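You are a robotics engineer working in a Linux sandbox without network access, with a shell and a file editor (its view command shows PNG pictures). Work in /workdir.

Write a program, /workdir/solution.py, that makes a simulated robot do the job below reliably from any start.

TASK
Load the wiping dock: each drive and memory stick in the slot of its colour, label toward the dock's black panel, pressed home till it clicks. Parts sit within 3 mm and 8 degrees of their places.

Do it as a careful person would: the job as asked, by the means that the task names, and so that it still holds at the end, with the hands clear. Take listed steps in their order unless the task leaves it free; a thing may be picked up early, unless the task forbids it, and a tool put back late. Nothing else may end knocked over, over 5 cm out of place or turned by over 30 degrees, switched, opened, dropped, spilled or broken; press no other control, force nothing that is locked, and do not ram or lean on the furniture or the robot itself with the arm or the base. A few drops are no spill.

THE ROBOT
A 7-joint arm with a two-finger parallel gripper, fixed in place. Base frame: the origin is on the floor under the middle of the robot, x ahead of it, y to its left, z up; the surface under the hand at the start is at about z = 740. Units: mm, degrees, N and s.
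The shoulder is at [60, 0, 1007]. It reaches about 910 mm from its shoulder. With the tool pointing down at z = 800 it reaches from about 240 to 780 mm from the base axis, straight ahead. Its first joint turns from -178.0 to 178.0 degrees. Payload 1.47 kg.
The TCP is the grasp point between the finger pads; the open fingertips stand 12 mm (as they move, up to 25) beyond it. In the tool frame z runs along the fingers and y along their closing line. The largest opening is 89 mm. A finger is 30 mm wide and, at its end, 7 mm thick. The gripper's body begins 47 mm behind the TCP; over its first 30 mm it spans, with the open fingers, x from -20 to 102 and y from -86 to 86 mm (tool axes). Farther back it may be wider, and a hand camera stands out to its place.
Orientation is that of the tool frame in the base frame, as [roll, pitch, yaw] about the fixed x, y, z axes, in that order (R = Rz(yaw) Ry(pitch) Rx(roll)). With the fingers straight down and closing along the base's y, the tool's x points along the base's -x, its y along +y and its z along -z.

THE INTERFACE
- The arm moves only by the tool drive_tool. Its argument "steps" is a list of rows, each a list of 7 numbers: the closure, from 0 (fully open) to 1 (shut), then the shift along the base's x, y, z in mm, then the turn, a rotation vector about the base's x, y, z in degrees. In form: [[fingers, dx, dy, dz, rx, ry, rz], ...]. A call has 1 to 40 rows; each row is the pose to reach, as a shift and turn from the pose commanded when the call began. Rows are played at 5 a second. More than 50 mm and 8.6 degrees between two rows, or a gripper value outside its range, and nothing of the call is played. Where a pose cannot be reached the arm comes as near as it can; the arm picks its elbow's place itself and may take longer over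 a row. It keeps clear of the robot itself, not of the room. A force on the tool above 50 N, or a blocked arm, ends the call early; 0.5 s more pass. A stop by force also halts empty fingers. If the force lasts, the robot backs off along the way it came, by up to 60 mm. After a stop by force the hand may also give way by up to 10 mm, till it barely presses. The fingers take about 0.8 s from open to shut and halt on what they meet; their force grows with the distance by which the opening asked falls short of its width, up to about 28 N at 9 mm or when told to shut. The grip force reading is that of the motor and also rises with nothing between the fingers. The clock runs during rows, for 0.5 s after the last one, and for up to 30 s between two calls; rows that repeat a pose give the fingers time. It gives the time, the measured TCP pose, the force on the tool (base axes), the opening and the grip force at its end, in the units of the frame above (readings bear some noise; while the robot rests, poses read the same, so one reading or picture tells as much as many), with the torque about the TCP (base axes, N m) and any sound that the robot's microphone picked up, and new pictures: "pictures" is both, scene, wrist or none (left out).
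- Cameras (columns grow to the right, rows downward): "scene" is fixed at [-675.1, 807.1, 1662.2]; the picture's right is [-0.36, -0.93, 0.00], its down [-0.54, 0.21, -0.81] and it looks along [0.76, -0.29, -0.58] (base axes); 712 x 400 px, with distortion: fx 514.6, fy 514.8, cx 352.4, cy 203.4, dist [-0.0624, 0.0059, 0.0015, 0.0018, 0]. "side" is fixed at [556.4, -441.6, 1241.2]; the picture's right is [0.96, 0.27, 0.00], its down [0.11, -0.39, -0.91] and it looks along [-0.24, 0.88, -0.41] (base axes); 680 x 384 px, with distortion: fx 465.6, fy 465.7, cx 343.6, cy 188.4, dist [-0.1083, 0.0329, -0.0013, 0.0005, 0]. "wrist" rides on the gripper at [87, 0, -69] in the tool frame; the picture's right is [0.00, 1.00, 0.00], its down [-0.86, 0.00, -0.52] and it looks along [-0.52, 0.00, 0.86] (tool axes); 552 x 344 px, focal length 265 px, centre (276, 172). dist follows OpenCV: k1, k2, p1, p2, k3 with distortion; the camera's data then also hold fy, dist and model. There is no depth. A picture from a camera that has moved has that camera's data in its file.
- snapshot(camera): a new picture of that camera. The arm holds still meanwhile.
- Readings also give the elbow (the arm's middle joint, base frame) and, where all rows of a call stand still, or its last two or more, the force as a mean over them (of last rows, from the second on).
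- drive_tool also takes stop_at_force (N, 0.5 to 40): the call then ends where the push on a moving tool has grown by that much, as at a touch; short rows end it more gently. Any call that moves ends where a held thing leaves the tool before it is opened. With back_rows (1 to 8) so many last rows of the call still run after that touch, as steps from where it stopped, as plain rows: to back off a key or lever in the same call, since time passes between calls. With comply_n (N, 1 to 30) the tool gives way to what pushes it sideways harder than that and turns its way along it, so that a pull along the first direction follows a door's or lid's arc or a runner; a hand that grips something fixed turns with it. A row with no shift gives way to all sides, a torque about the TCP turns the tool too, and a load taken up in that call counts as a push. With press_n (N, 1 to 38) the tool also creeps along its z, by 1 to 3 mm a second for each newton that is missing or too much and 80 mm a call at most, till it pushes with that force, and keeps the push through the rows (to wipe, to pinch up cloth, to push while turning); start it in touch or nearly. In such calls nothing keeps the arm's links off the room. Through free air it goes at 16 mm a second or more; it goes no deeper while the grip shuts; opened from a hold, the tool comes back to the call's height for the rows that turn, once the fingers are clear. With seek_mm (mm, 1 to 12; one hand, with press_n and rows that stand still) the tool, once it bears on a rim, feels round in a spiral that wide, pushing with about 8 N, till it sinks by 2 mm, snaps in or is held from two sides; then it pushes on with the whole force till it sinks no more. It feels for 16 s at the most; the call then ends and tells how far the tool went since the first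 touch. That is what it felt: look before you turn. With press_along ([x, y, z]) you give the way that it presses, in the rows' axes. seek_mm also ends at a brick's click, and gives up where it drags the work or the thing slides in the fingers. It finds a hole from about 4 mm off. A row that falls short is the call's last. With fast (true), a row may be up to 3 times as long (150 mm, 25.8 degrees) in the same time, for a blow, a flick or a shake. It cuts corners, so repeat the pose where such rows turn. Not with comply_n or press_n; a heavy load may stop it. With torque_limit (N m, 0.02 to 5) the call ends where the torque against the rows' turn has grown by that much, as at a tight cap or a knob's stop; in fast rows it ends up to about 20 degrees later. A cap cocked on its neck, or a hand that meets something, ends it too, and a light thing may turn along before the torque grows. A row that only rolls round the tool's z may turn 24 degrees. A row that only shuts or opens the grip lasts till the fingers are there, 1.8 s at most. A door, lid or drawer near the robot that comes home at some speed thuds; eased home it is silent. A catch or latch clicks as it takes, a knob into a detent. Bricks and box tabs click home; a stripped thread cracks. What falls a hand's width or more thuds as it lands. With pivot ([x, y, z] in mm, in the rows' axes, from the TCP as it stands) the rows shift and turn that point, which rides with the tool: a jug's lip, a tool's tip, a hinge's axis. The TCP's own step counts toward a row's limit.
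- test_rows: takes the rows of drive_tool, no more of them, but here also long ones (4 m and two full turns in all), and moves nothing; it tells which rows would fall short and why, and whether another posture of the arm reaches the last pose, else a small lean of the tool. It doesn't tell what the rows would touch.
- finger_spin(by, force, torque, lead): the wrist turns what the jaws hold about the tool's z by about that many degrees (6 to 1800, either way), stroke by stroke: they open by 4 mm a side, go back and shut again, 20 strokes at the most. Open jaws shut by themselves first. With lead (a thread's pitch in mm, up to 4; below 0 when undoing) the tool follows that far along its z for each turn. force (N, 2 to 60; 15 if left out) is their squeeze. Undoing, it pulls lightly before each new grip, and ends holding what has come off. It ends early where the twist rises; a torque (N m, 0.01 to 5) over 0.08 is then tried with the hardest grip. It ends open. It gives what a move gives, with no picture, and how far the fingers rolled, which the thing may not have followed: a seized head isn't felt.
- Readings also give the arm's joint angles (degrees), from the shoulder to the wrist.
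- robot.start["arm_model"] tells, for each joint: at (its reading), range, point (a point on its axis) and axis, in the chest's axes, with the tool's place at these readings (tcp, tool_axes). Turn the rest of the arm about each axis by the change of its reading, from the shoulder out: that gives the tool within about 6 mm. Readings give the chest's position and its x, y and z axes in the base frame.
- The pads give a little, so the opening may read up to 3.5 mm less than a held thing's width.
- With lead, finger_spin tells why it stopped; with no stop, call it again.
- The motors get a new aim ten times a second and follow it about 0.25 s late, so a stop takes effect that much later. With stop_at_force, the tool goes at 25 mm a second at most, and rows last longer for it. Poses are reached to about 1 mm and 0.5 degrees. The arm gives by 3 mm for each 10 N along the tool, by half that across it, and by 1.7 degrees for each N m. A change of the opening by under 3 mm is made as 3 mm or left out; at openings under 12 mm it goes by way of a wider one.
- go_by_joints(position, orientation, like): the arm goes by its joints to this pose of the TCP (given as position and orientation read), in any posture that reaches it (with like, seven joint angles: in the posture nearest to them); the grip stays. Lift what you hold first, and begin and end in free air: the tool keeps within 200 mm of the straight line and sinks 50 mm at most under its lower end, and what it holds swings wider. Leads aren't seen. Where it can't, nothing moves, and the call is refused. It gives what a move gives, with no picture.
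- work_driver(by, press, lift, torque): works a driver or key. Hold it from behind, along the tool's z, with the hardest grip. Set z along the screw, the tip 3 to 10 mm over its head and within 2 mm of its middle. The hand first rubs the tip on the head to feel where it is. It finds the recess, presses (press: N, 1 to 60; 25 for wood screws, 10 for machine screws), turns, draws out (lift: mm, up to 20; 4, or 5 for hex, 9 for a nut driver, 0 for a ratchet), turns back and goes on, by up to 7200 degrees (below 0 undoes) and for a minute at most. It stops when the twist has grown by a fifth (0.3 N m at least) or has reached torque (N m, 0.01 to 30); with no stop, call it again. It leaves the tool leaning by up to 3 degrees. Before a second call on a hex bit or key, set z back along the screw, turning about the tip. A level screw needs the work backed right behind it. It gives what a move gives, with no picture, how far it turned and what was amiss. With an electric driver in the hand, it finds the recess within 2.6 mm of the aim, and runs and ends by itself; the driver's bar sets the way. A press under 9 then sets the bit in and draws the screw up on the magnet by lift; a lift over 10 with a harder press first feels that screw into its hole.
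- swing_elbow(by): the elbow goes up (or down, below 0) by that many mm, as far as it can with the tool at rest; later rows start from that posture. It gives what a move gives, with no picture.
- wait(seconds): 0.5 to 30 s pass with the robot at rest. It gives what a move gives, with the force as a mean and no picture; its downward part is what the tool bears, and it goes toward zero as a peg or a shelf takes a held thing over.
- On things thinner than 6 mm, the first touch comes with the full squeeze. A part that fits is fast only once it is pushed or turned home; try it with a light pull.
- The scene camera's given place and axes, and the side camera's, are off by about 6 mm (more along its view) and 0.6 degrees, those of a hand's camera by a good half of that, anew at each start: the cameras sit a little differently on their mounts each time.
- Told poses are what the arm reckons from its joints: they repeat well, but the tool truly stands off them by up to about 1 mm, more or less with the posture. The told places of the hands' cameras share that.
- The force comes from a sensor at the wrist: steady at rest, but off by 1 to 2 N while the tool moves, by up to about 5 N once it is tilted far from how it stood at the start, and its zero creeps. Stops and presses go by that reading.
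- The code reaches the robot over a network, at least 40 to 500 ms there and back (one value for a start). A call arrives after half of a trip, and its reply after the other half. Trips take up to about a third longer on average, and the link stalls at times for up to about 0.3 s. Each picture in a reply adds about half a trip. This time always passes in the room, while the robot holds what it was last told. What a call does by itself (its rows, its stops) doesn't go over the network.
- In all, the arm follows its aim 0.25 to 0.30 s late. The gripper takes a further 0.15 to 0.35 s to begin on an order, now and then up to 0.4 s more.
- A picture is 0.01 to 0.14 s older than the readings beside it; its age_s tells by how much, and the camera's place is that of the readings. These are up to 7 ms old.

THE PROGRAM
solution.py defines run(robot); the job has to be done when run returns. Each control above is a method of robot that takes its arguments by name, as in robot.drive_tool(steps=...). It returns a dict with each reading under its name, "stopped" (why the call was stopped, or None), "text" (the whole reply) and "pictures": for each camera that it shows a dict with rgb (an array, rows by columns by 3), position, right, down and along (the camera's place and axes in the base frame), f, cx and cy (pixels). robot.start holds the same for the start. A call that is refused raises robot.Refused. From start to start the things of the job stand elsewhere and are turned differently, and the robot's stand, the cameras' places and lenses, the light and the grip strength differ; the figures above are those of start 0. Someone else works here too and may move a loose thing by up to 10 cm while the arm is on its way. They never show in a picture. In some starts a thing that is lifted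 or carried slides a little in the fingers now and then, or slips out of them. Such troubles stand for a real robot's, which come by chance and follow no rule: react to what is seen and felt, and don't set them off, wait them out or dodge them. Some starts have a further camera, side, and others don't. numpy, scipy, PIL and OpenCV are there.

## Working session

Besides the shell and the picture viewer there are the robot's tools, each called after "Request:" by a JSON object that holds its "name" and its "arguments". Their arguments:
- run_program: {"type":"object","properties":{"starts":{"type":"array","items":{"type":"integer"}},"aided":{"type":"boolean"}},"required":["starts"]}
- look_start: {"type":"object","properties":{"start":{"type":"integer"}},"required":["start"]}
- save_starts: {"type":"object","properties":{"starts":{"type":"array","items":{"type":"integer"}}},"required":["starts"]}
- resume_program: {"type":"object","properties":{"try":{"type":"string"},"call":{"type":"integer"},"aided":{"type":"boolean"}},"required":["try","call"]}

Start 0 reads:
t: 0.0
position: [250.7, 421.1, 1077.2]
orientation: [179.9, 0.0, 180.0]
wrist_force: [0.0, 0.0, 0.0]
torque: [0.0, 0.0, 0.0]
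opening: 88.8
gripper_force: 0.2
joint angles: [64.6, -3.3, 1.0, 102.5, 0.1, 80.7, -114.4]
elbow: [73.8, 33.1, 1303.1]
chest position: [-0.1, -0.0, 1007.0]
chest axes: [[1.0, 0.0, 0.0], [0.0, 1.0, 0.0], [0.0, 0.0, 1.0]]
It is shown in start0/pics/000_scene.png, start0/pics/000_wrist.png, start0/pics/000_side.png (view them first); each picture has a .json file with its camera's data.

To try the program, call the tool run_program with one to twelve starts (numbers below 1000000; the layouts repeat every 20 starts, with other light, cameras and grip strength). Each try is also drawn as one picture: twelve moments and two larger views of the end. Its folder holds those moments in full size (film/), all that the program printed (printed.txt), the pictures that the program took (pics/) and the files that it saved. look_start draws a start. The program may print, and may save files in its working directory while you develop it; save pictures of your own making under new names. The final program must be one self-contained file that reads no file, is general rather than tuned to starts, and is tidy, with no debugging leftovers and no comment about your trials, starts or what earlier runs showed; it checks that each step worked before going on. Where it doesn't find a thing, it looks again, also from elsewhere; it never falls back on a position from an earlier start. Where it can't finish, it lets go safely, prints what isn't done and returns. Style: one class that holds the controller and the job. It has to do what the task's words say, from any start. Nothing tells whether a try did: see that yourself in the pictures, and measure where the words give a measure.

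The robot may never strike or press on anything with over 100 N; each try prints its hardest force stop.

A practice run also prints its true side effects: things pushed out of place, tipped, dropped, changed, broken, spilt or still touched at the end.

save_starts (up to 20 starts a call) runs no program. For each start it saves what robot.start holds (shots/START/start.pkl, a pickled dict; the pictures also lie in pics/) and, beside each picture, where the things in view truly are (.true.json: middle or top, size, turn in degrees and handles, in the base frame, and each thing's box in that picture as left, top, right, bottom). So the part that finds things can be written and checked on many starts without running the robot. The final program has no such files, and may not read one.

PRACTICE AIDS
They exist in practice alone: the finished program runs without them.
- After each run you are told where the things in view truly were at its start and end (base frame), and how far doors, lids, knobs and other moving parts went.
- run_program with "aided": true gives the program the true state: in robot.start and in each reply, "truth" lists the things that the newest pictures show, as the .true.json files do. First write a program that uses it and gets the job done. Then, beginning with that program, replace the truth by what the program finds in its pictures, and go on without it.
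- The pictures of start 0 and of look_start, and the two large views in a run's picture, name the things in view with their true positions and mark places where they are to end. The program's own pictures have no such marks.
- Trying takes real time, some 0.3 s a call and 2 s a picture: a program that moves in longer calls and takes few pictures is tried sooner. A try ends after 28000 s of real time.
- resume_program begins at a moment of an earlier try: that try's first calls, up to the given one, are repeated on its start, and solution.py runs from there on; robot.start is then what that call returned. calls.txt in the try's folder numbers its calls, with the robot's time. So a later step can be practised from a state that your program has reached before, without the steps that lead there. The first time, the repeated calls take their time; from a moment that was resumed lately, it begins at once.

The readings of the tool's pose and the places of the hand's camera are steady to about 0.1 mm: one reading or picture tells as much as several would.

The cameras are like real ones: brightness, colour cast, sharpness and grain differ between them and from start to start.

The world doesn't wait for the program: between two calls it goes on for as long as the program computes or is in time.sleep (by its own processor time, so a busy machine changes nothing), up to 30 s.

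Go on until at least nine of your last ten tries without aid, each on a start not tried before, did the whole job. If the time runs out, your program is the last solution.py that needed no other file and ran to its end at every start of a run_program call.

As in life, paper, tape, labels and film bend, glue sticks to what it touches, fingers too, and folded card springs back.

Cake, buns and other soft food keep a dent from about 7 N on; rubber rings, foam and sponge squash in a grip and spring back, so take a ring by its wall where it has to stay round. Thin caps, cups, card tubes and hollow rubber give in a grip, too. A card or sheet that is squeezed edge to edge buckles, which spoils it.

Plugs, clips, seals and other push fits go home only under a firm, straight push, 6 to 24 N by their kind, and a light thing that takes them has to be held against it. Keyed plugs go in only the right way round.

```bash
cd /workdir; ls -laR . | head -50; cat start0/pics/*.json
```

```text
.:
total 16
drwxr-xr-x  4 agent agent 4096 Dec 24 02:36 .
drwxr-xr-x 22 root  root  4096 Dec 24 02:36 ..
drwxr-xr-x  2 agent agent 4096 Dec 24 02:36 pics
drwxr-xr-x  3 agent agent 4096 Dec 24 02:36 start0

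./pics:
total 8
drwxr-xr-x 2 agent agent 4096 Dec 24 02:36 .
drwxr-xr-x 4 agent agent 4096 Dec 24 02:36 ..

./start0:
total 12
drwxr-xr-x 3 agent agent 4096 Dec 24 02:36 .
drwxr-xr-x 4 agent agent 4096 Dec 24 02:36 ..
drwxr-xr-x 2 agent agent 4096 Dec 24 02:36 pics

./start0/pics:
total 1096
drwxr-xr-x 2 agent agent   4096 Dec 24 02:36 .
drwxr-xr-x 3 agent agent   4096 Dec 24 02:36 ..
-rw-r--r-- 1 agent agent    276 Jan  1  1970 000_scene.json
-rw-r--r-- 1 agent agent 433646 Jan  1  1970 000_scene.png
-rw-r--r-- 1 agent agent    271 Jan  1  1970 000_side.json
-rw-r--r-- 1 agent agent 368372 Jan  1  1970 000_side.png
-rw-r--r-- 1 agent agent    194 Jan  1  1970 000_wrist.json
-rw-r--r-- 1 agent agent 295178 Jan  1  1970 000_wrist.png
{"position": [-675.1, 807.1, 1662.2], "right": [-0.3605, -0.9328, 0.0], "down": [-0.5439, 0.2102, -0.8124], "along": [0.7578, -0.2928, -0.5831], "f": 514.6, "cx": 352.4, "cy": 203.4, "fy": 514.8, "dist": [-0.0624, 0.0059, 0.0015, 0.0018, 0], "model": "radial", "age_s": 0.108}{"position": [556.4, -441.6, 1241.2], "right": [0.9639, 0.2662, 0.0], "down": [0.1086, -0.3933, -0.913], "along": [-0.243, 0.88, -0.4081], "f": 465.6, "cx": 343.6, "cy": 188.4, "fy": 465.7, "dist": [-0.1083, 0.0329, -0.0013, 0.0005, 0], "model": "radial", "age_s": 0.086}{"position": [164.1, 421.9, 1146.3], "right": [-0.0007, 1.0, -0.0002], "down": [0.8566, 0.0006, 0.5159], "along": [0.5159, 0.0002, -0.8566], "f": 265.2, "cx": 276.0, "cy": 172.0, "age_s": 0.109}
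```

View /workdir/start0/pics/000_scene.png

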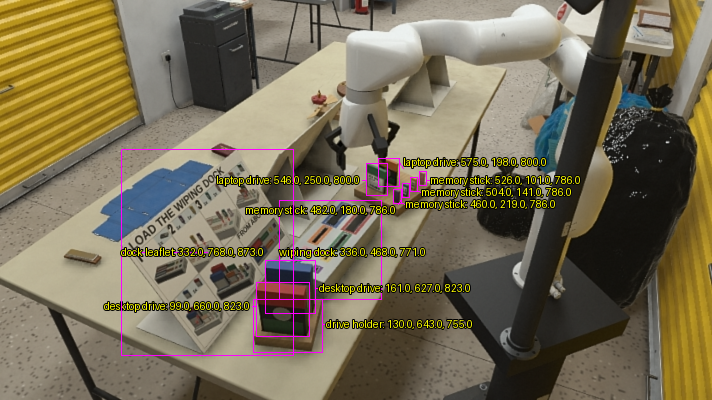

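View /workdir/start0/pics/000_wrist.png

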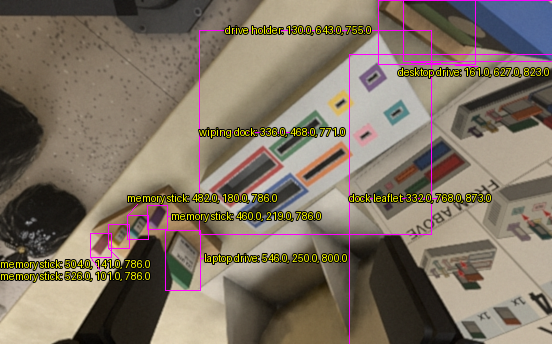

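View /workdir/start0/pics/000_side.png

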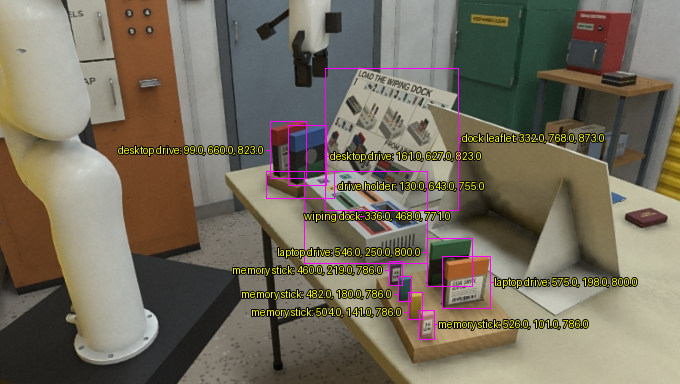

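Request:
{"name": "save_starts", "arguments": {"starts": [0,1,2,3,4,5,6,7,8,9,10,11,12,13,14,15,16,17,18,19]}}

```text
shots/0: start.pkl, pics/000_scene.true.json, pics/000_wrist.true.json, pics/000_side.true.json
shots/1: start.pkl, pics/000_scene.true.json, pics/000_wrist.true.json, pics/000_side.true.json
shots/2: start.pkl, pics/000_scene.true.json, pics/000_wrist.true.json, pics/000_side.true.json
shots/3: start.pkl, pics/000_scene.true.json, pics/000_wrist.true.json, pics/000_side.true.json
shots/4: start.pkl, pics/000_scene.true.json, pics/000_wrist.true.json, pics/000_side.true.json
shots/5: start.pkl, pics/000_scene.true.json, pics/000_wrist.true.json, pics/000_side.true.json
shots/6: start.pkl, pics/000_scene.true.json, pics/000_wrist.true.json, pics/000_side.true.json
shots/7: start.pkl, pics/000_scene.true.json, pics/000_wrist.true.json, pics/000_side.true.json
shots/8: start.pkl, pics/000_scene.true.json, pics/000_wrist.true.json, pics/000_side.true.json
shots/9: start.pkl, pics/000_scene.true.json, pics/000_wrist.true.json, pics/000_side.true.json
shots/10: start.pkl, pics/000_scene.true.json, pics/000_wrist.true.json, pics/000_side.true.json
shots/11: start.pkl, pics/000_scene.true.json, pics/000_wrist.true.json, pics/000_side.true.json
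shots/12: start.pkl, pics/000_scene.true.json, pics/000_wrist.true.json, pics/000_side.true.json
shots/13: start.pkl, pics/000_scene.true.json, pics/000_wrist.true.json, pics/000_side.true.json
shots/14: start.pkl, pics/000_scene.true.json, pics/000_wrist.true.json, pics/000_side.true.json
shots/15: start.pkl, pics/000_scene.true.json, pics/000_wrist.true.json, pics/000_side.true.json
shots/16: start.pkl, pics/000_scene.true.json, pics/000_wrist.true.json, pics/000_side.true.json
shots/17: start.pkl, pics/000_scene.true.json, pics/000_wrist.true.json, pics/000_side.true.json
shots/18: start.pkl, pics/000_scene.true.json, pics/000_wrist.true.json, pics/000_side.true.json
shots/19: start.pkl, pics/000_scene.true.json, pics/000_wrist.true.json, pics/000_side.true.json
```

```bash
cd /workdir; nproc; free -g; python3 -c "import cv2,scipy,numpy,PIL;print(cv2.__version__,scipy.__version__,numpy.__version__,PIL.__version__)"; pip list 2>/dev/null | head -50
```

```text
2
               total        used        free      shared  buff/cache   available
Mem:               3           0           3           0           0           3
Swap:              0           0           0
4.12.0 1.16.1 2.3.5 12.3.0
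```

```bash
cd /workdir; ls shots/0 shots/0/pics; python3 -c "
import pickle,json
s=pickle.load(open('shots/0/start.pkl','rb'))
for k,v in s.items():
    if k=='pictures':
        for c,d in v.items(): print(c,{a:(b if a!='rgb' else b.shape) for a,b in d.items()})
    else: print(k,v)
"; cat shots/0/pics/000_scene.true.json; echo; cat shots/0/pics/000_wrist.true.json
```

```text
shots/0:
pics
start.pkl

shots/0/pics:
000_scene.json
000_scene.png
000_scene.true.json
000_side.json
000_side.png
000_side.true.json
000_wrist.json
000_wrist.png
000_wrist.true.json
stopped None
text t: 0.0
position: [250.7, 421.1, 1077.2]
orientation: [179.9, 0.0, 180.0]
wrist_force: [0.0, 0.0, 0.0]
torque: [0.0, 0.0, 0.0]
opening: 88.8
gripper_force: 0.2
joint angles: [64.6, -3.3, 1.0, 102.5, 0.1, 80.7, -114.4]
elbow: [73.8, 33.1, 1303.1]
chest position: [-0.1, -0.0, 1007.0]
chest axes: [[1.0, 0.0, 0.0], [0.0, 1.0, 0.0], [0.0, 0.0, 1.0]]
t 0.0
position [250.7, 421.1, 1077.2]
orientation [179.9, 0.0, 180.0]
wrist_force [0.0, 0.0, 0.0]
torque [0.0, 0.0, 0.0]
opening 88.8
gripper_force 0.2
joint angles [64.6, -3.3, 1.0, 102.5, 0.1, 80.7, -114.4]
elbow [73.8, 33.1, 1303.1]
chest position [-0.1, -0.0, 1007.0]
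chest axes [[1.0, 0.0, 0.0], [0.0, 1.0, 0.0], [0.0, 0.0, 1.0]]
scene {'position': array([-675.1,  807.1, 1662.2]), 'right': array([-0.3605, -0.9328,  0.    ]), 'down': array([-0.5439,  0.2102, -0.8124]), 'along': array([ 0.7578, -0.2928, -0.5831]), 'f': 514.6, 'cx': 352.4, 'cy': 203.4, 'fy': 514.8, 'dist': array([-0.0624,  0.0059,  0.0015,  0.0018,  0.    ]), 'model': 'radial', 'age_s': 0.108, 'rgb': (400, 712, 3)}
wrist {'position': array([ 164.1,  421.9, 1146.3]), 'right': array([-7.e-04,  1.e+00, -2.e-04]), 'down': array([8.566e-01, 6.000e-04, 5.159e-01]), 'along': array([ 5.159e-01,  2.000e-04, -8.566e-01]), 'f': 265.2, 'cx': 276.0, 'cy': 172.0, 'age_s': 0.109, 'rgb': (344, 552, 3)}
side {'position': array([ 556.4, -441.6, 1241.2]), 'right': array([0.9639, 0.2662, 0.    ]), 'down': array([ 0.1086, -0.3933, -0.913 ]), 'along': array([-0.243 ,  0.88  , -0.4081]), 'f': 465.6, 'cx': 343.6, 'cy': 188.4, 'fy': 465.7, 'dist': array([-0.1083,  0.0329, -0.0013,  0.0005,  0.    ]), 'model': 'radial', 'age_s': 0.086, 'rgb': (384, 680, 3)}
arm_model {'at': [64.59, -3.27, 0.99, 102.52, 0.1, 80.72, -114.44], 'range': [[-175.0, 175.0], [-116.0, 118.0], [-175.0, 175.0], [-3.0, 181.0], [-175.0, 175.0], [-95.0, 178.0], [-175.0, 175.0]], 'point': [[60.0, 0.0, 0.0], [60.0, 0.0, 0.0], [52.8, -15.1, 292.5], [74.5, 32.6, 295.5], [219.4, 351.8, 317.0], [219.4, 351.8, 317.0], [250.8, 421.0, 220.0]], 'axis': [[0.0, 0.0, 1.0], [-0.9033, 0.4291, 0.0], [-0.0245, -0.0516, 0.9984], [-0.9105, 0.4135, -0.001], [0.4083, 0.8986, -0.1606], [-0.9104, 0.4137, 0.0008], [-0.0004, 0.0009, -1.0]], 'slides': [False, False, False, False, False, False, False], 'tcp': [250.7, 421.2, 70.2], 'tool_axes': [[-1.0, 0.0, 0.0004], [0.0, 1.0, 0.0009], [-0.0004, 0.0009, -1.0]]}
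{"time_s": 0.0, "things": [{"name": "wiping dock", "centre": [336.0, 468.0, 771.0], "size": [320.0, 140.0, 62.0], "yaw": 132.0, "tilt": 0, "foot_top_z": [740.0, 802.0], "box": [279, 200, 381, 299]}, {"name": "desktop drive", "centre": [99.0, 660.0, 823.0], "size": [102.0, 26.0, 147.0], "yaw": 62.0, "tilt": 0, "foot_top_z": [750.0, 897.0], "box": [256, 282, 309, 336]}, {"name": "desktop drive", "centre": [161.0, 627.0, 823.0], "size": [102.0, 26.0, 147.0], "yaw": -118.0, "tilt": 0, "foot_top_z": [750.0, 897.0], "box": [265, 260, 315, 313]}, {"name": "laptop drive", "centre": [546.0, 250.0, 800.0], "size": [70.0, 10.0, 100.0], "yaw": -151.0, "tilt": 0, "foot_top_z": [750.0, 850.0], "box": [366, 163, 387, 195]}, {"name": "laptop drive", "centre": [575.0, 198.0, 800.0], "size": [70.0, 10.0, 100.0], "yaw": 29.0, "tilt": 0, "foot_top_z": [750.0, 850.0], "box": [378, 158, 399, 186]}, {"name": "memory stick", "centre": [504.0, 141.0, 786.0], "size": [19.0, 9.0, 56.0], "yaw": -151.0, "tilt": 0, "foot_top_z": [758.0, 814.0], "box": [410, 177, 417, 191]}, {"name": "memory stick", "centre": [460.0, 219.0, 786.0], "size": [19.0, 9.0, 56.0], "yaw": 29.0, "tilt": 0, "foot_top_z": [758.0, 814.0], "box": [393, 189, 401, 203]}, {"name": "memory stick", "centre": [526.0, 101.0, 786.0], "size": [19.0, 9.0, 56.0], "yaw": 29.0, "tilt": 0, "foot_top_z": [758.0, 814.0], "box": [419, 171, 426, 185]}, {"name": "memory stick", "centre": [482.0, 180.0, 786.0], "size": [19.0, 9.0, 56.0], "yaw": -151.0, "tilt": 0, "foot_top_z": [758.0, 814.0], "box": [402, 183, 409, 197]}, {"name": "drive holder", "centre": [130.0, 643.0, 755.0], "size": [130.0, 130.0, 30.0], "yaw": -28.0, "tilt": 0, "foot_top_z": [740.0, 770.0], "box": [253, 299, 322, 352]}, {"name": "dock leaflet", "centre": [332.0, 768.0, 873.0],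 "size": [420.0, 193.0, 265.0], "yaw": -43.0, "tilt": 0, "foot_top_z": [740.0, 1005.0], "box": [121, 149, 293, 355]}]}
{"time_s": 0.0, "things": [{"name": "wiping dock", "centre": [336.0, 468.0, 771.0], "size": [320.0, 140.0, 62.0], "yaw": 132.0, "tilt": 0, "foot_top_z": [740.0, 802.0], "box": [199, 30, 431, 234]}, {"name": "desktop drive", "centre": [99.0, 660.0, 823.0], "size": [102.0, 26.0, 147.0], "yaw": 62.0, "tilt": 0, "foot_top_z": [750.0, 897.0]}, {"name": "desktop drive", "centre": [161.0, 627.0, 823.0], "size": [102.0, 26.0, 147.0], "yaw": -118.0, "tilt": 0, "foot_top_z": [750.0, 897.0], "box": [403, 0, 552, 61]}, {"name": "laptop drive", "centre": [546.0, 250.0, 800.0], "size": [70.0, 10.0, 100.0], "yaw": -151.0, "tilt": 0, "foot_top_z": [750.0, 850.0], "box": [165, 230, 200, 290]}, {"name": "laptop drive", "centre": [575.0, 198.0, 800.0], "size": [70.0, 10.0, 100.0], "yaw": 29.0, "tilt": 0, "foot_top_z": [750.0, 850.0]}, {"name": "memory stick", "centre": [504.0, 141.0, 786.0], "size": [19.0, 9.0, 56.0], "yaw": -151.0, "tilt": 0, "foot_top_z": [758.0, 814.0], "box": [108, 224, 129, 248]}, {"name": "memory stick", "centre": [460.0, 219.0, 786.0], "size": [19.0, 9.0, 56.0], "yaw": 29.0, "tilt": 0, "foot_top_z": [758.0, 814.0], "box": [147, 205, 167, 229]}, {"name": "memory stick", "centre": [526.0, 101.0, 786.0], "size": [19.0, 9.0, 56.0], "yaw": 29.0, "tilt": 0, "foot_top_z": [758.0, 814.0], "box": [90, 233, 111, 257]}, {"name": "memory stick", "centre": [482.0, 180.0, 786.0], "size": [19.0, 9.0, 56.0], "yaw": -151.0, "tilt": 0, "foot_top_z": [758.0, 814.0], "box": [127, 215, 148, 239]}, {"name": "drive holder", "centre": [130.0, 643.0, 755.0], "size": [130.0, 130.0, 30.0], "yaw": -28.0, "tilt": 0, "foot_top_z": [740.0, 770.0], "box": [378, 0, 475, 64]}, {"name":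 "dock leaflet", "centre": [332.0, 768.0, 873.0], "size": [420.0, 193.0, 265.0], "yaw": -43.0, "tilt": 0, "foot_top_z": [740.0, 1005.0], "box": [349, 54, 552, 344]}]}
```

```bash
cd /workdir; cat > ov.py <<'E'
import pickle,json,numpy as np,cv2
ims={'scene':[], 'wrist':[], 'side':[]}
for i in range(20):
    s=pickle.load(open(f'shots/{i}/start.pkl','rb'))
    print(i,s['position'],s['orientation'],s['joint angles'],s['chest position'],list(s['pictures']), s['pictures']['wrist']['f'], s['pictures']['wrist']['rgb'].shape,s['pictures']['scene']['rgb'].shape, s['pictures']['scene']['position'])
    seen={}
    for c in s['pictures']:
        for t in json.load(open(f'shots/{i}/pics/000_{c}.true.json'))['things']:
            seen[(t['name'],tuple(t['centre']))]=t
        im=cv2.resize(s['pictures'][c]['rgb'][:,:,::-1],(640,380)).copy()
        cv2.putText(im,str(i),(5,25),0,0.9,(0,255,255),2)
        ims[c].append(im)
    for t in seen.values(): print('    ',t['name'],t['centre'],t['size'],t['yaw'],t['foot_top_z'])
for c in ims:
    for k in range(0,20,6):
        L=ims[c][k:k+6]
        while len(L)<6: L.append(np.zeros_like(ims[c][0]))
        cv2.imwrite(f'pics/ov_{c}_{k}.png',np.vstack([np.hstack(L[:3]),np.hstack(L[3:])]))
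E
python3 ov.py
```

```text
0 [250.7, 421.1, 1077.2] [179.9, 0.0, 180.0] [64.6, -3.3, 1.0, 102.5, 0.1, 80.7, -114.4] [-0.1, -0.0, 1007.0] ['scene', 'wrist', 'side'] 265.2 (344, 552, 3) (400, 712, 3) [-675.1  807.1 1662.2]
     wiping dock [336.0, 468.0, 771.0] [320.0, 140.0, 62.0] 132.0 [740.0, 802.0]
     desktop drive [99.0, 660.0, 823.0] [102.0, 26.0, 147.0] 62.0 [750.0, 897.0]
     desktop drive [161.0, 627.0, 823.0] [102.0, 26.0, 147.0] -118.0 [750.0, 897.0]
     laptop drive [546.0, 250.0, 800.0] [70.0, 10.0, 100.0] -151.0 [750.0, 850.0]
     laptop drive [575.0, 198.0, 800.0] [70.0, 10.0, 100.0] 29.0 [750.0, 850.0]
     memory stick [504.0, 141.0, 786.0] [19.0, 9.0, 56.0] -151.0 [758.0, 814.0]
     memory stick [460.0, 219.0, 786.0] [19.0, 9.0, 56.0] 29.0 [758.0, 814.0]
     memory stick [526.0, 101.0, 786.0] [19.0, 9.0, 56.0] 29.0 [758.0, 814.0]
     memory stick [482.0, 180.0, 786.0] [19.0, 9.0, 56.0] -151.0 [758.0, 814.0]
     drive holder [130.0, 643.0, 755.0] [130.0, 130.0, 30.0] -28.0 [740.0, 770.0]
     dock leaflet [332.0, 768.0, 873.0] [420.0, 193.0, 265.0] -43.0 [740.0, 1005.0]
1 [201.0, 334.4, 1039.8] [-180.0, 0.1, 180.0] [68.2, -22.6, -0.9, 127.2, -0.4, 75.4, -112.4] [-0.1, 0.2, 1007.1] ['scene', 'wrist', 'side'] 265.2 (344, 552, 3) (400, 712, 3) [ 742.6  240.4 1692.6]
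     wiping dock [286.0, 507.0, 771.0] [320.0, 140.0, 62.0] -48.0 [740.0, 802.0]
     desktop drive [14.0, 721.0, 823.0] [102.0, 26.0, 147.0] 57.0 [750.0, 897.0]
     desktop drive [73.0, 682.0, 823.0] [102.0, 26.0, 147.0] -123.0 [750.0, 897.0]
     laptop drive [490.0, 295.0, 800.0] [70.0, 10.0, 100.0] -113.0 [750.0, 850.0]
     laptop drive [545.0, 271.0, 800.0] [70.0, 10.0, 100.0] 67.0 [750.0, 850.0]
     memory stick [524.0, 183.0, 786.0] [19.0, 9.0, 56.0] -113.0 [758.0, 814.0]
     memory stick [441.0, 218.0, 786.0] [19.0, 9.0, 56.0] 67.0 [758.0, 814.0]
     memory stick [566.0, 165.0, 786.0] [19.0, 9.0, 56.0] 67.0 [758.0, 814.0]
     memory stick [483.0, 200.0, 786.0] [19.0, 9.0, 56.0] -113.0 [758.0, 814.0]
     stick holder [524.0, 248.0, 755.0] [180.0, 170.0, 30.0] -23.0 [740.0, 770.0]
2 [199.6, 490.0, 1013.2] [180.0, 0.0, -180.0] [73.8, 6.2, 0.3, 101.9, 0.0, 72.0, -105.9] [0.0, -0.0, 1007.1] ['scene', 'wrist', 'side'] 265.2 (344, 552, 3) (400, 712, 3) [ 471.4 -387.9 1380.5]
     wiping dock [348.0, 471.0, 771.0] [320.0, 140.0, 62.0] -72.0 [740.0, 802.0]
     desktop drive [137.0, 718.0, 823.0] [102.0, 26.0, 147.0] 43.0 [750.0, 897.0]
     desktop drive [185.0, 667.0, 823.0] [102.0, 26.0, 147.0] -137.0 [750.0, 897.0]
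     laptop drive [570.0, 318.0, 800.0] [70.0, 10.0, 100.0] -124.0 [750.0, 850.0]
     laptop drive [620.0, 284.0, 800.0] [70.0, 10.0, 100.0] 56.0 [750.0, 850.0]
     memory stick [582.0, 202.0, 786.0] [19.0, 9.0, 56.0] -124.0 [758.0, 814.0]
     memory stick [507.0, 252.0, 786.0] [19.0, 9.0, 56.0] 56.0 [758.0, 814.0]
     memory stick [619.0, 176.0, 786.0] [19.0, 9.0, 56.0] 56.0 [758.0, 814.0]
     memory stick [544.0, 227.0, 786.0] [19.0, 9.0, 56.0] -124.0 [758.0, 814.0]
     drive holder [161.0, 693.0, 755.0] [130.0, 130.0, 30.0] -47.0 [740.0, 770.0]
     dock leaflet [375.0, 800.0, 873.0] [420.0, 193.0, 265.0] -45.0 [740.0, 1005.0]
3 [410.0, -12.3, 1063.8] [-179.9, 0.0, 180.0] [74.0, -49.9, -49.3, 122.4, -35.7, 94.4, -146.0] [0.0, -0.0, 1007.1] ['scene', 'wrist', 'side'] 265.2 (344, 552, 3) (400, 712, 3) [-415.4  653.6 1461.5]
     wiping dock [401.0, 500.0, 771.0] [320.0, 140.0, 62.0] -30.0 [740.0, 802.0]
     desktop drive [162.0, 795.0, 823.0] [102.0, 26.0, 147.0] 61.0 [750.0, 897.0]
     desktop drive [223.0, 760.0, 823.0] [102.0, 26.0, 147.0] -119.0 [750.0, 897.0]
     laptop drive [592.0, 332.0, 800.0] [70.0, 10.0, 100.0] -147.0 [750.0, 850.0]
     laptop drive [625.0, 282.0, 800.0] [70.0, 10.0, 100.0] 33.0 [750.0, 850.0]
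     memory stick [557.0, 220.0, 786.0] [19.0, 9.0, 56.0] -147.0 [758.0, 814.0]
     memory stick [508.0, 295.0, 786.0] [19.0, 9.0, 56.0] 33.0 [758.0, 814.0]
     memory stick [582.0, 182.0, 786.0] [19.0, 9.0, 56.0] 33.0 [758.0, 814.0]
     memory stick [533.0, 258.0, 786.0] [19.0, 9.0, 56.0] -147.0 [758.0, 814.0]
4 [452.3, -65.9, 1006.3] [180.0, 0.0, -180.0] [73.2, -46.1, -62.3, 123.1, -39.9, 84.4, -154.9] [0.1, 0.0, 1007.0] ['scene', 'wrist', 'side'] 265.2 (344, 552, 3) (400, 712, 3) [-193.2  587.4 1678.1]
     wiping dock [347.0, 394.0, 771.0] [320.0, 140.0, 62.0] 136.0 [740.0, 802.0]
     desktop drive [129.0, 608.0, 823.0] [102.0, 26.0, 147.0] 40.0 [750.0, 897.0]
     desktop drive [174.0, 555.0, 823.0] [102.0, 26.0, 147.0] -140.0 [750.0, 897.0]
     laptop drive [583.0, 227.0, 800.0] [70.0, 10.0, 100.0] -120.0 [750.0, 850.0]
     laptop drive [635.0, 197.0, 800.0] [70.0, 10.0, 100.0] 60.0 [750.0, 850.0]
     memory stick [604.0, 111.0, 786.0] [19.0, 9.0, 56.0] -120.0 [758.0, 814.0]
     memory stick [525.0, 156.0, 786.0] [19.0, 9.0, 56.0] 60.0 [758.0, 814.0]
     memory stick [643.0, 89.0, 786.0] [19.0, 9.0, 56.0] 60.0 [758.0, 814.0]
     memory stick [564.0, 134.0, 786.0] [19.0, 9.0, 56.0] -120.0 [758.0, 814.0]
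     stick holder [611.0, 176.0, 755.0] [180.0, 170.0, 30.0] -30.0 [740.0, 770.0]
5 [429.7, 235.3, 1055.4] [180.0, 0.0, -180.0] [37.5, -8.1, -4.7, 111.2, -0.7, 76.8, -146.9] [0.0, -0.2, 1007.0] ['scene', 'wrist', 'side'] 265.2 (344, 552, 3) (400, 712, 3) [ 525.9 -373.3 1542.9]
     wiping dock [321.0, 322.0, 771.0] [320.0, 140.0, 62.0] -51.0 [740.0, 802.0]
     desktop drive [76.0, 508.0, 823.0] [102.0, 26.0, 147.0] 68.0 [750.0, 897.0]
     desktop drive [141.0, 481.0, 823.0] [102.0, 26.0, 147.0] -112.0 [750.0, 897.0]
     laptop drive [490.0, 153.0, 800.0] [70.0, 10.0, 100.0] -134.0 [750.0, 850.0]
     laptop drive [533.0, 111.0, 800.0] [70.0, 10.0, 100.0] 46.0 [750.0, 850.0]
     memory stick [482.0, 36.0, 786.0] [19.0, 9.0, 56.0] -134.0 [758.0, 814.0]
     memory stick [417.0, 99.0, 786.0] [19.0, 9.0, 56.0] 46.0 [758.0, 814.0]
     memory stick [514.0, 5.0, 786.0] [19.0, 9.0, 56.0] 46.0 [758.0, 814.0]
     memory stick [449.0, 67.0, 786.0] [19.0, 9.0, 56.0] -134.0 [758.0, 814.0]
     mailer leaflet [650.0, 311.0, 873.0] [420.0, 193.0, 265.0] 135.0 [740.0, 1005.0]
     stick holder [505.0, 96.0, 755.0] [180.0, 170.0, 30.0] -44.0 [740.0, 770.0]
6 [176.0, 401.8, 1016.4] [179.9, 0.0, 180.0] [72.7, -11.5, 1.1, 121.0, 0.3, 70.3, -106.3] [0.0, -0.1, 1007.0] ['scene', 'wrist', 'side'] 265.2 (344, 552, 3) (400, 712, 3) [-368.2  352.8 1615. ]
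     wiping dock [299.0, 408.0, 771.0] [320.0, 140.0, 62.0] -48.0 [740.0, 802.0]
     desktop drive [88.0, 626.0, 823.0] [102.0, 26.0, 147.0] 31.0 [750.0, 897.0]
     desktop drive [124.0, 566.0, 823.0] [102.0, 26.0, 147.0] -149.0 [750.0, 897.0]
     laptop drive [531.0, 232.0, 800.0] [70.0, 10.0, 100.0] -150.0 [750.0, 850.0]
     laptop drive [561.0, 180.0, 800.0] [70.0, 10.0, 100.0] 30.0 [750.0, 850.0]
     memory stick [491.0, 122.0, 786.0] [19.0, 9.0, 56.0] -150.0 [758.0, 814.0]
     memory stick [446.0, 200.0, 786.0] [19.0, 9.0, 56.0] 30.0 [758.0, 814.0]
     memory stick [513.0, 83.0, 786.0] [19.0, 9.0, 56.0] 30.0 [758.0, 814.0]
     memory stick [468.0, 161.0, 786.0] [19.0, 9.0, 56.0] -150.0 [758.0, 814.0]
     drive holder [106.0, 596.0, 755.0] [130.0, 130.0, 30.0] -59.0 [740.0, 770.0]
     dock leaflet [305.0, 729.0, 873.0] [420.0, 193.0, 265.0] -45.0 [740.0, 1005.0]
7 [517.3, 63.0, 1038.1] [-179.9, 0.0, 180.0] [98.9, -27.3, -76.0, 107.7, -26.9, 80.5, -150.7] [0.2, 0.0, 1007.1] ['scene', 'wrist', 'side'] 265.2 (344, 552, 3) (400, 712, 3) [-437.   613.2 1854.5]
     wiping dock [450.0, 330.0, 771.0] [320.0, 140.0, 62.0] -37.0 [740.0, 802.0]
     desktop drive [229.0, 607.0, 823.0] [102.0, 26.0, 147.0] 44.0 [750.0, 897.0]
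     desktop drive [277.0, 556.0, 823.0] [102.0, 26.0, 147.0] -136.0 [750.0, 897.0]
     laptop drive [618.0, 168.0, 800.0] [70.0, 10.0, 100.0] -137.0 [750.0, 850.0]
     laptop drive [659.0, 125.0, 800.0] [70.0, 10.0, 100.0] 43.0 [750.0, 850.0]
     memory stick [604.0, 52.0, 786.0] [19.0, 9.0, 56.0] -137.0 [758.0, 814.0]
     memory stick [542.0, 117.0, 786.0] [19.0, 9.0, 56.0] 43.0 [758.0, 814.0]
     memory stick [635.0, 19.0, 786.0] [19.0, 9.0, 56.0] 43.0 [758.0, 814.0]
     memory stick [573.0, 85.0, 786.0] [19.0, 9.0, 56.0] -137.0 [758.0, 814.0]
     stick holder [630.0, 111.0, 755.0] [180.0, 170.0, 30.0] -47.0 [740.0, 770.0]
     mailer leaflet [756.0, 346.0, 873.0] [420.0, 193.0, 265.0] 135.0 [740.0, 1005.0]
8 [40.4, 365.2, 1017.0] [-180.0, 0.0, 180.0] [92.0, -21.7, 0.9, 130.2, 0.4, 71.6, -87.3] [0.0, 0.1, 1006.9] ['scene', 'wrist', 'side'] 265.2 (344, 552, 3) (400, 712, 3) [ 389.1 -347.  1411.9]
     wiping dock [397.0, 489.0, 771.0] [320.0, 140.0, 62.0] -46.0 [740.0, 802.0]
     desktop drive [111.0, 654.0, 823.0] [102.0, 26.0, 147.0] 72.0 [750.0, 897.0]
     desktop drive [177.0, 631.0, 823.0] [102.0, 26.0, 147.0] -108.0 [750.0, 897.0]
     laptop drive [607.0, 287.0, 800.0] [70.0, 10.0, 100.0] -162.0 [750.0, 850.0]
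     laptop drive [625.0, 230.0, 800.0] [70.0, 10.0, 100.0] 18.0 [750.0, 850.0]
     memory stick [544.0, 188.0, 786.0] [19.0, 9.0, 56.0] -162.0 [758.0, 814.0]
     memory stick [516.0, 274.0, 786.0] [19.0, 9.0, 56.0] 18.0 [758.0, 814.0]
     memory stick [557.0, 145.0, 786.0] [19.0, 9.0, 56.0] 18.0 [758.0, 814.0]
     memory stick [530.0, 231.0, 786.0] [19.0, 9.0, 56.0] -162.0 [758.0, 814.0]
     drive holder [144.0, 642.0, 755.0] [130.0, 130.0, 30.0] -18.0 [740.0, 770.0]
9 [286.0, 320.6, 1042.7] [-180.0, 0.0, 180.0] [54.4, -16.8, 0.4, 121.7, 0.1, 75.2, -125.3] [-0.0, 0.1, 1006.9] ['scene', 'wrist', 'side'] 265.2 (344, 552, 3) (400, 712, 3) [ 383.1 -488.9 1502.8]
     wiping dock [316.0, 344.0, 771.0] [320.0, 140.0, 62.0] -44.0 [740.0, 802.0]
     desktop drive [48.0, 549.0, 823.0] [102.0, 26.0, 147.0] 32.0 [750.0, 897.0]
     desktop drive [85.0, 489.0, 823.0] [102.0, 26.0, 147.0] -148.0 [750.0, 897.0]
     laptop drive [478.0, 136.0, 800.0] [70.0, 10.0, 100.0] -125.0 [750.0, 850.0]
     laptop drive [527.0, 101.0, 800.0] [70.0, 10.0, 100.0] 55.0 [750.0, 850.0]
     memory stick [487.0, 19.0, 786.0] [19.0, 9.0, 56.0] -125.0 [758.0, 814.0]
     memory stick [413.0, 71.0, 786.0] [19.0, 9.0, 56.0] 55.0 [758.0, 814.0]
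     memory stick [523.0, -7.0, 786.0] [19.0, 9.0, 56.0] 55.0 [758.0, 814.0]
     memory stick [450.0, 45.0, 786.0] [19.0, 9.0, 56.0] -125.0 [758.0, 814.0]
     mailer leaflet [615.0, 346.0, 873.0] [420.0, 193.0, 265.0] 135.0 [740.0, 1005.0]
     dock leaflet [282.0, 663.0, 873.0] [420.0, 193.0, 265.0] -45.0 [740.0, 1005.0]
     drive holder [67.0, 519.0, 755.0] [130.0, 130.0, 30.0] -58.0 [740.0, 770.0]
     stick holder [501.0, 83.0, 755.0] [180.0, 170.0, 30.0] -35.0 [740.0, 770.0]
10 [517.0, 10.6, 1037.7] [-179.9, 0.0, -180.0] [92.6, -30.8, -74.3, 108.4, -30.0, 82.0, -154.6] [0.0, 0.1, 1007.0] ['scene', 'wrist', 'side'] 265.2 (344, 552, 3) (400, 712, 3) [-515.7  559.4 1896.9]
     wiping dock [393.0, 495.0, 771.0] [320.0, 140.0, 62.0] -47.0 [740.0, 802.0]
     desktop drive [115.0, 722.0, 823.0] [102.0, 26.0, 147.0] 72.0 [750.0, 897.0]
     desktop drive [182.0, 701.0, 823.0] [102.0, 26.0, 147.0] -108.0 [750.0, 897.0]
     laptop drive [596.0, 340.0, 800.0] [70.0, 10.0, 100.0] -131.0 [750.0, 850.0]
     laptop drive [641.0, 300.0, 800.0] [70.0, 10.0, 100.0] 49.0 [750.0, 850.0]
     memory stick [594.0, 222.0, 786.0] [19.0, 9.0, 56.0] -131.0 [758.0, 814.0]
     memory stick [525.0, 281.0, 786.0] [19.0, 9.0, 56.0] 49.0 [758.0, 814.0]
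     memory stick [628.0, 193.0, 786.0] [19.0, 9.0, 56.0] 49.0 [758.0, 814.0]
     memory stick [560.0, 252.0, 786.0] [19.0, 9.0, 56.0] -131.0 [758.0, 814.0]
     stick holder [614.0, 284.0, 755.0] [180.0, 170.0, 30.0] -41.0 [740.0, 770.0]
11 [414.1, 206.2, 1015.8] [-180.0, 0.0, 180.0] [54.2, -14.1, -21.7, 122.5, -5.5, 70.7, -145.0] [-0.0, -0.1, 1007.0] ['scene', 'wrist', 'side'] 265.2 (344, 552, 3) (400, 712, 3) [-857.3  591.2 2132.8]
     wiping dock [390.0, 490.0, 771.0] [320.0, 140.0, 62.0] -41.0 [740.0, 802.0]
     desktop drive [162.0, 746.0, 823.0] [102.0, 26.0, 147.0] 48.0 [750.0, 897.0]
     desktop drive [214.0, 699.0, 823.0] [102.0, 26.0, 147.0] -132.0 [750.0, 897.0]
     laptop drive [571.0, 289.0, 800.0] [70.0, 10.0, 100.0] -146.0 [750.0, 850.0]
     laptop drive [605.0, 240.0, 800.0] [70.0, 10.0, 100.0] 34.0 [750.0, 850.0]
     memory stick [539.0, 177.0, 786.0] [19.0, 9.0, 56.0] -146.0 [758.0, 814.0]
     memory stick [488.0, 251.0, 786.0] [19.0, 9.0, 56.0] 34.0 [758.0, 814.0]
     memory stick [564.0, 140.0, 786.0] [19.0, 9.0, 56.0] 34.0 [758.0, 814.0]
     memory stick [513.0, 214.0, 786.0] [19.0, 9.0, 56.0] -146.0 [758.0, 814.0]
     stick holder [574.0, 231.0, 755.0] [180.0, 170.0, 30.0] -56.0 [740.0, 770.0]
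     mailer leaflet [685.0, 487.0, 873.0] [420.0, 193.0, 265.0] 135.0 [740.0, 1005.0]
12 [35.5, 467.2, 1020.8] [-180.0, 0.0, 180.0] [92.2, -1.9, 0.8, 110.3, 0.0, 71.7, -87.0] [-0.2, -0.0, 1006.8] ['scene', 'wrist', 'side'] 265.2 (344, 552, 3) (400, 712, 3) [ 403.7 -401.4 1465.2]
     wiping dock [312.0, 394.0, 771.0] [320.0, 140.0, 62.0] 135.0 [740.0, 802.0]
     desktop drive [106.0, 626.0, 823.0] [102.0, 26.0, 147.0] 26.0 [750.0, 897.0]
     desktop drive [137.0, 563.0, 823.0] [102.0, 26.0, 147.0] -154.0 [750.0, 897.0]
     laptop drive [497.0, 239.0, 800.0] [70.0, 10.0, 100.0] -133.0 [750.0, 850.0]
     laptop drive [541.0, 199.0, 800.0] [70.0, 10.0, 100.0] 47.0 [750.0, 850.0]
     memory stick [490.0, 122.0, 786.0] [19.0, 9.0, 56.0] -133.0 [758.0, 814.0]
     memory stick [424.0, 184.0, 786.0] [19.0, 9.0, 56.0] 47.0 [758.0, 814.0]
     memory stick [523.0, 92.0, 786.0] [19.0, 9.0, 56.0] 47.0 [758.0, 814.0]
     memory stick [457.0, 153.0, 786.0] [19.0, 9.0, 56.0] -133.0 [758.0, 814.0]
     drive holder [122.0, 595.0, 755.0] [130.0, 130.0, 30.0] -64.0 [740.0, 770.0]
     dock leaflet [297.0, 727.0, 873.0] [420.0, 193.0, 265.0] -50.0 [740.0, 1005.0]
13 [281.2, 361.7, 1086.4] [179.9, 0.2, -179.8] [57.9, -10.7, 0.6, 108.7, 0.0, 81.8, -121.6] [-0.1, 0.1, 1006.9] ['scene', 'wrist', 'side'] 265.2 (344, 552, 3) (400, 712, 3) [-557.2  485.2 1921.5]
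     wiping dock [280.0, 455.0, 771.0] [320.0, 140.0, 62.0] -59.0 [740.0, 802.0]
     desktop drive [37.0, 739.0, 823.0] [102.0, 26.0, 147.0] 80.0 [750.0, 897.0]
     desktop drive [106.0, 727.0, 823.0] [102.0, 26.0, 147.0] -100.0 [750.0, 897.0]
     laptop drive [539.0, 303.0, 800.0] [70.0, 10.0, 100.0] -149.0 [750.0, 850.0]
     laptop drive [570.0, 251.0, 800.0] [70.0, 10.0, 100.0] 31.0 [750.0, 850.0]
     memory stick [501.0, 192.0, 786.0] [19.0, 9.0, 56.0] -149.0 [758.0, 814.0]
     memory stick [454.0, 269.0, 786.0] [19.0, 9.0, 56.0] 31.0 [758.0, 814.0]
     memory stick [524.0, 153.0, 786.0] [19.0, 9.0, 56.0] 31.0 [758.0, 814.0]
     memory stick [477.0, 231.0, 786.0] [19.0, 9.0, 56.0] -149.0 [758.0, 814.0]
     stick holder [539.0, 244.0, 755.0] [180.0, 170.0, 30.0] -59.0 [740.0, 770.0]
14 [445.4, 153.6, 1045.2] [-180.0, 0.1, -180.0] [92.7, -27.8, -57.8, 116.2, -23.7, 80.4, -137.7] [0.1, -0.0, 1006.8] ['scene', 'wrist', 'side'] 265.2 (344, 552, 3) (400, 712, 3) [-720.3  449.7 1715.7]
     wiping dock [349.0, 348.0, 771.0] [320.0, 140.0, 62.0] -46.0 [740.0, 802.0]
     desktop drive [154.0, 618.0, 823.0] [102.0, 26.0, 147.0] 47.0 [750.0, 897.0]
     desktop drive [206.0, 570.0, 823.0] [102.0, 26.0, 147.0] -133.0 [750.0, 897.0]
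     laptop drive [546.0, 141.0, 800.0] [70.0, 10.0, 100.0] -118.0 [750.0, 850.0]
     laptop drive [598.0, 113.0, 800.0] [70.0, 10.0, 100.0] 62.0 [750.0, 850.0]
     memory stick [569.0, 26.0, 786.0] [19.0, 9.0, 56.0] -118.0 [758.0, 814.0]
     memory stick [490.0, 69.0, 786.0] [19.0, 9.0, 56.0] 62.0 [758.0, 814.0]
     memory stick [609.0, 5.0, 786.0] [19.0, 9.0, 56.0] 62.0 [758.0, 814.0]
     memory stick [529.0, 48.0, 786.0] [19.0, 9.0, 56.0] -118.0 [758.0, 814.0]
     stick holder [575.0, 91.0, 755.0] [180.0, 170.0, 30.0] -28.0 [740.0, 770.0]
     mailer leaflet [685.0, 346.0, 873.0] [420.0, 193.0, 265.0] 135.0 [740.0, 1005.0]
15 [72.0, 427.2, 1086.6] [-180.0, 0.0, 180.0] [87.9, -9.9, 0.4, 107.9, 0.1, 82.0, -91.7] [-0.0, 0.0, 1007.0] ['scene', 'wrist', 'side'] 265.2 (344, 552, 3) (400, 712, 3) [ 513.5 -426.8 1434.1]
     wiping dock [331.0, 368.0, 771.0] [320.0, 140.0, 62.0] -51.0 [740.0, 802.0]
     desktop drive [112.0, 622.0, 823.0] [102.0, 26.0, 147.0] 44.0 [750.0, 897.0]
     desktop drive [160.0, 571.0, 823.0] [102.0, 26.0, 147.0] -136.0 [750.0, 897.0]
     laptop drive [567.0, 195.0, 800.0] [70.0, 10.0, 100.0] -149.0 [750.0, 850.0]
     laptop drive [598.0, 144.0, 800.0] [70.0, 10.0, 100.0] 31.0 [750.0, 850.0]
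     memory stick [529.0, 84.0, 786.0] [19.0, 9.0, 56.0] -149.0 [758.0, 814.0]
     memory stick [482.0, 162.0, 786.0] [19.0, 9.0, 56.0] 31.0 [758.0, 814.0]
     memory stick [552.0, 46.0, 786.0] [19.0, 9.0, 56.0] 31.0 [758.0, 814.0]
     memory stick [506.0, 123.0, 786.0] [19.0, 9.0, 56.0] -149.0 [758.0, 814.0]
     drive holder [136.0, 597.0, 755.0] [130.0, 130.0, 30.0] -46.0 [740.0, 770.0]
     dock leaflet [317.0, 673.0, 873.0] [420.0, 193.0, 265.0] -45.0 [740.0, 1005.0]
16 [114.4, 428.7, 1016.9] [179.9, 0.0, 179.9] [82.4, -8.8, 0.4, 118.2, 0.0, 70.5, -97.2] [0.0, -0.1, 1006.9] ['scene', 'wrist', 'side'] 265.2 (344, 552, 3) (400, 712, 3) [ 296.9 -647.  1594.2]
     wiping dock [290.0, 467.0, 771.0] [320.0, 140.0, 62.0] 127.0 [740.0, 802.0]
     desktop drive [96.0, 740.0, 823.0] [102.0, 26.0, 147.0] 30.0 [750.0, 897.0]
     desktop drive [131.0, 680.0, 823.0] [102.0, 26.0, 147.0] -150.0 [750.0, 897.0]
     laptop drive [516.0, 295.0, 800.0] [70.0, 10.0, 100.0] -145.0 [750.0, 850.0]
     laptop drive [551.0, 246.0, 800.0] [70.0, 10.0, 100.0] 35.0 [750.0, 850.0]
     memory stick [486.0, 182.0, 786.0] [19.0, 9.0, 56.0] -145.0 [758.0, 814.0]
     memory stick [434.0, 255.0, 786.0] [19.0, 9.0, 56.0] 35.0 [758.0, 814.0]
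     memory stick [512.0, 145.0, 786.0] [19.0, 9.0, 56.0] 35.0 [758.0, 814.0]
     memory stick [460.0, 218.0, 786.0] [19.0, 9.0, 56.0] -145.0 [758.0, 814.0]
     drive holder [113.0, 710.0, 755.0] [130.0, 130.0, 30.0] -60.0 [740.0, 770.0]
     dock leaflet [340.0, 764.0, 873.0] [420.0, 193.0, 265.0] -45.0 [740.0, 1005.0]
17 [256.2, 421.1, 1045.2] [-180.0, 0.0, 180.0] [64.6, -2.8, 0.5, 107.3, 0.0, 75.6, -115.0] [-0.1, -0.1, 1007.0] ['scene', 'wrist', 'side'] 265.2 (344, 552, 3) (400, 712, 3) [-618.   529.9 1659.5]
     wiping dock [461.0, 395.0, 771.0] [320.0, 140.0, 62.0] -52.0 [740.0, 802.0]
     desktop drive [220.0, 610.0, 823.0] [102.0, 26.0, 147.0] 51.0 [750.0, 897.0]
     desktop drive [274.0, 566.0, 823.0] [102.0, 26.0, 147.0] -129.0 [750.0, 897.0]
     laptop drive [671.0, 199.0, 800.0] [70.0, 10.0, 100.0] -130.0 [750.0, 850.0]
     laptop drive [717.0, 161.0, 800.0] [70.0, 10.0, 100.0] 50.0 [750.0, 850.0]
     memory stick [672.0, 82.0, 786.0] [19.0, 9.0, 56.0] -130.0 [758.0, 814.0]
     memory stick [602.0, 140.0, 786.0] [19.0, 9.0, 56.0] 50.0 [758.0, 814.0]
     memory stick [706.0, 53.0, 786.0] [19.0, 9.0, 56.0] 50.0 [758.0, 814.0]
     memory stick [637.0, 111.0, 786.0] [19.0, 9.0, 56.0] -130.0 [758.0, 814.0]
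     drive holder [247.0, 588.0, 755.0] [130.0, 130.0, 30.0] -39.0 [740.0, 770.0]
     dock leaflet [459.0, 687.0, 873.0] [420.0, 193.0, 265.0] -45.0 [740.0, 1005.0]
18 [366.8, 137.0, 1067.8] [180.0, 0.0, 180.0] [67.6, -34.5, -32.0, 126.0, -17.5, 84.5, -137.9] [0.1, 0.0, 1007.0] ['scene', 'wrist', 'side'] 265.2 (344, 552, 3) (400, 712, 3) [-675.6  829.7 1663.2]
     wiping dock [336.0, 468.0, 771.0] [320.0, 140.0, 62.0] -48.0 [740.0, 802.0]
     desktop drive [109.0, 727.0, 823.0] [102.0, 26.0, 147.0] 31.0 [750.0, 897.0]
     desktop drive [144.0, 667.0, 823.0] [102.0, 26.0, 147.0] -149.0 [750.0, 897.0]
     laptop drive [549.0, 279.0, 800.0] [70.0, 10.0, 100.0] -127.0 [750.0, 850.0]
     laptop drive [597.0, 243.0, 800.0] [70.0, 10.0, 100.0] 53.0 [750.0, 850.0]
     memory stick [555.0, 162.0, 786.0] [19.0, 9.0, 56.0] -127.0 [758.0, 814.0]
     memory stick [483.0, 216.0, 786.0] [19.0, 9.0, 56.0] 53.0 [758.0, 814.0]
     memory stick [591.0, 135.0, 786.0] [19.0, 9.0, 56.0] 53.0 [758.0, 814.0]
     memory stick [519.0, 189.0, 786.0] [19.0, 9.0, 56.0] -127.0 [758.0, 814.0]
     stick holder [571.0, 225.0, 755.0] [180.0, 170.0, 30.0] -37.0 [740.0, 770.0]
19 [-21.9, 440.3, 1063.2] [-180.0, 0.0, 180.0] [99.5, -6.2, 0.9, 108.0, 0.1, 78.2, -79.6] [-0.0, -0.0, 1007.0] ['scene', 'wrist', 'side'] 265.2 (344, 552, 3) (400, 712, 3) [ 434.6 -307.8 1422.4]
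     wiping dock [331.0, 535.0, 771.0] [320.0, 140.0, 62.0] 146.0 [740.0, 802.0]
     desktop drive [117.0, 738.0, 823.0] [102.0, 26.0, 147.0] 55.0 [750.0, 897.0]
     desktop drive [174.0, 697.0, 823.0] [102.0, 26.0, 147.0] -125.0 [750.0, 897.0]
     laptop drive [597.0, 375.0, 800.0] [70.0, 10.0, 100.0] -144.0 [750.0, 850.0]
     laptop drive [632.0, 326.0, 800.0] [70.0, 10.0, 100.0] 36.0 [750.0, 850.0]
     memory stick [568.0, 261.0, 786.0] [19.0, 9.0, 56.0] -144.0 [758.0, 814.0]
     memory stick [515.0, 334.0, 786.0] [19.0, 9.0, 56.0] 36.0 [758.0, 814.0]
     memory stick [594.0, 225.0, 786.0] [19.0, 9.0, 56.0] 36.0 [758.0, 814.0]
     memory stick [541.0, 298.0, 786.0] [19.0, 9.0, 56.0] -144.0 [758.0, 814.0]
     drive holder [146.0, 717.0, 755.0] [130.0, 130.0, 30.0] -35.0 [740.0, 770.0]
```

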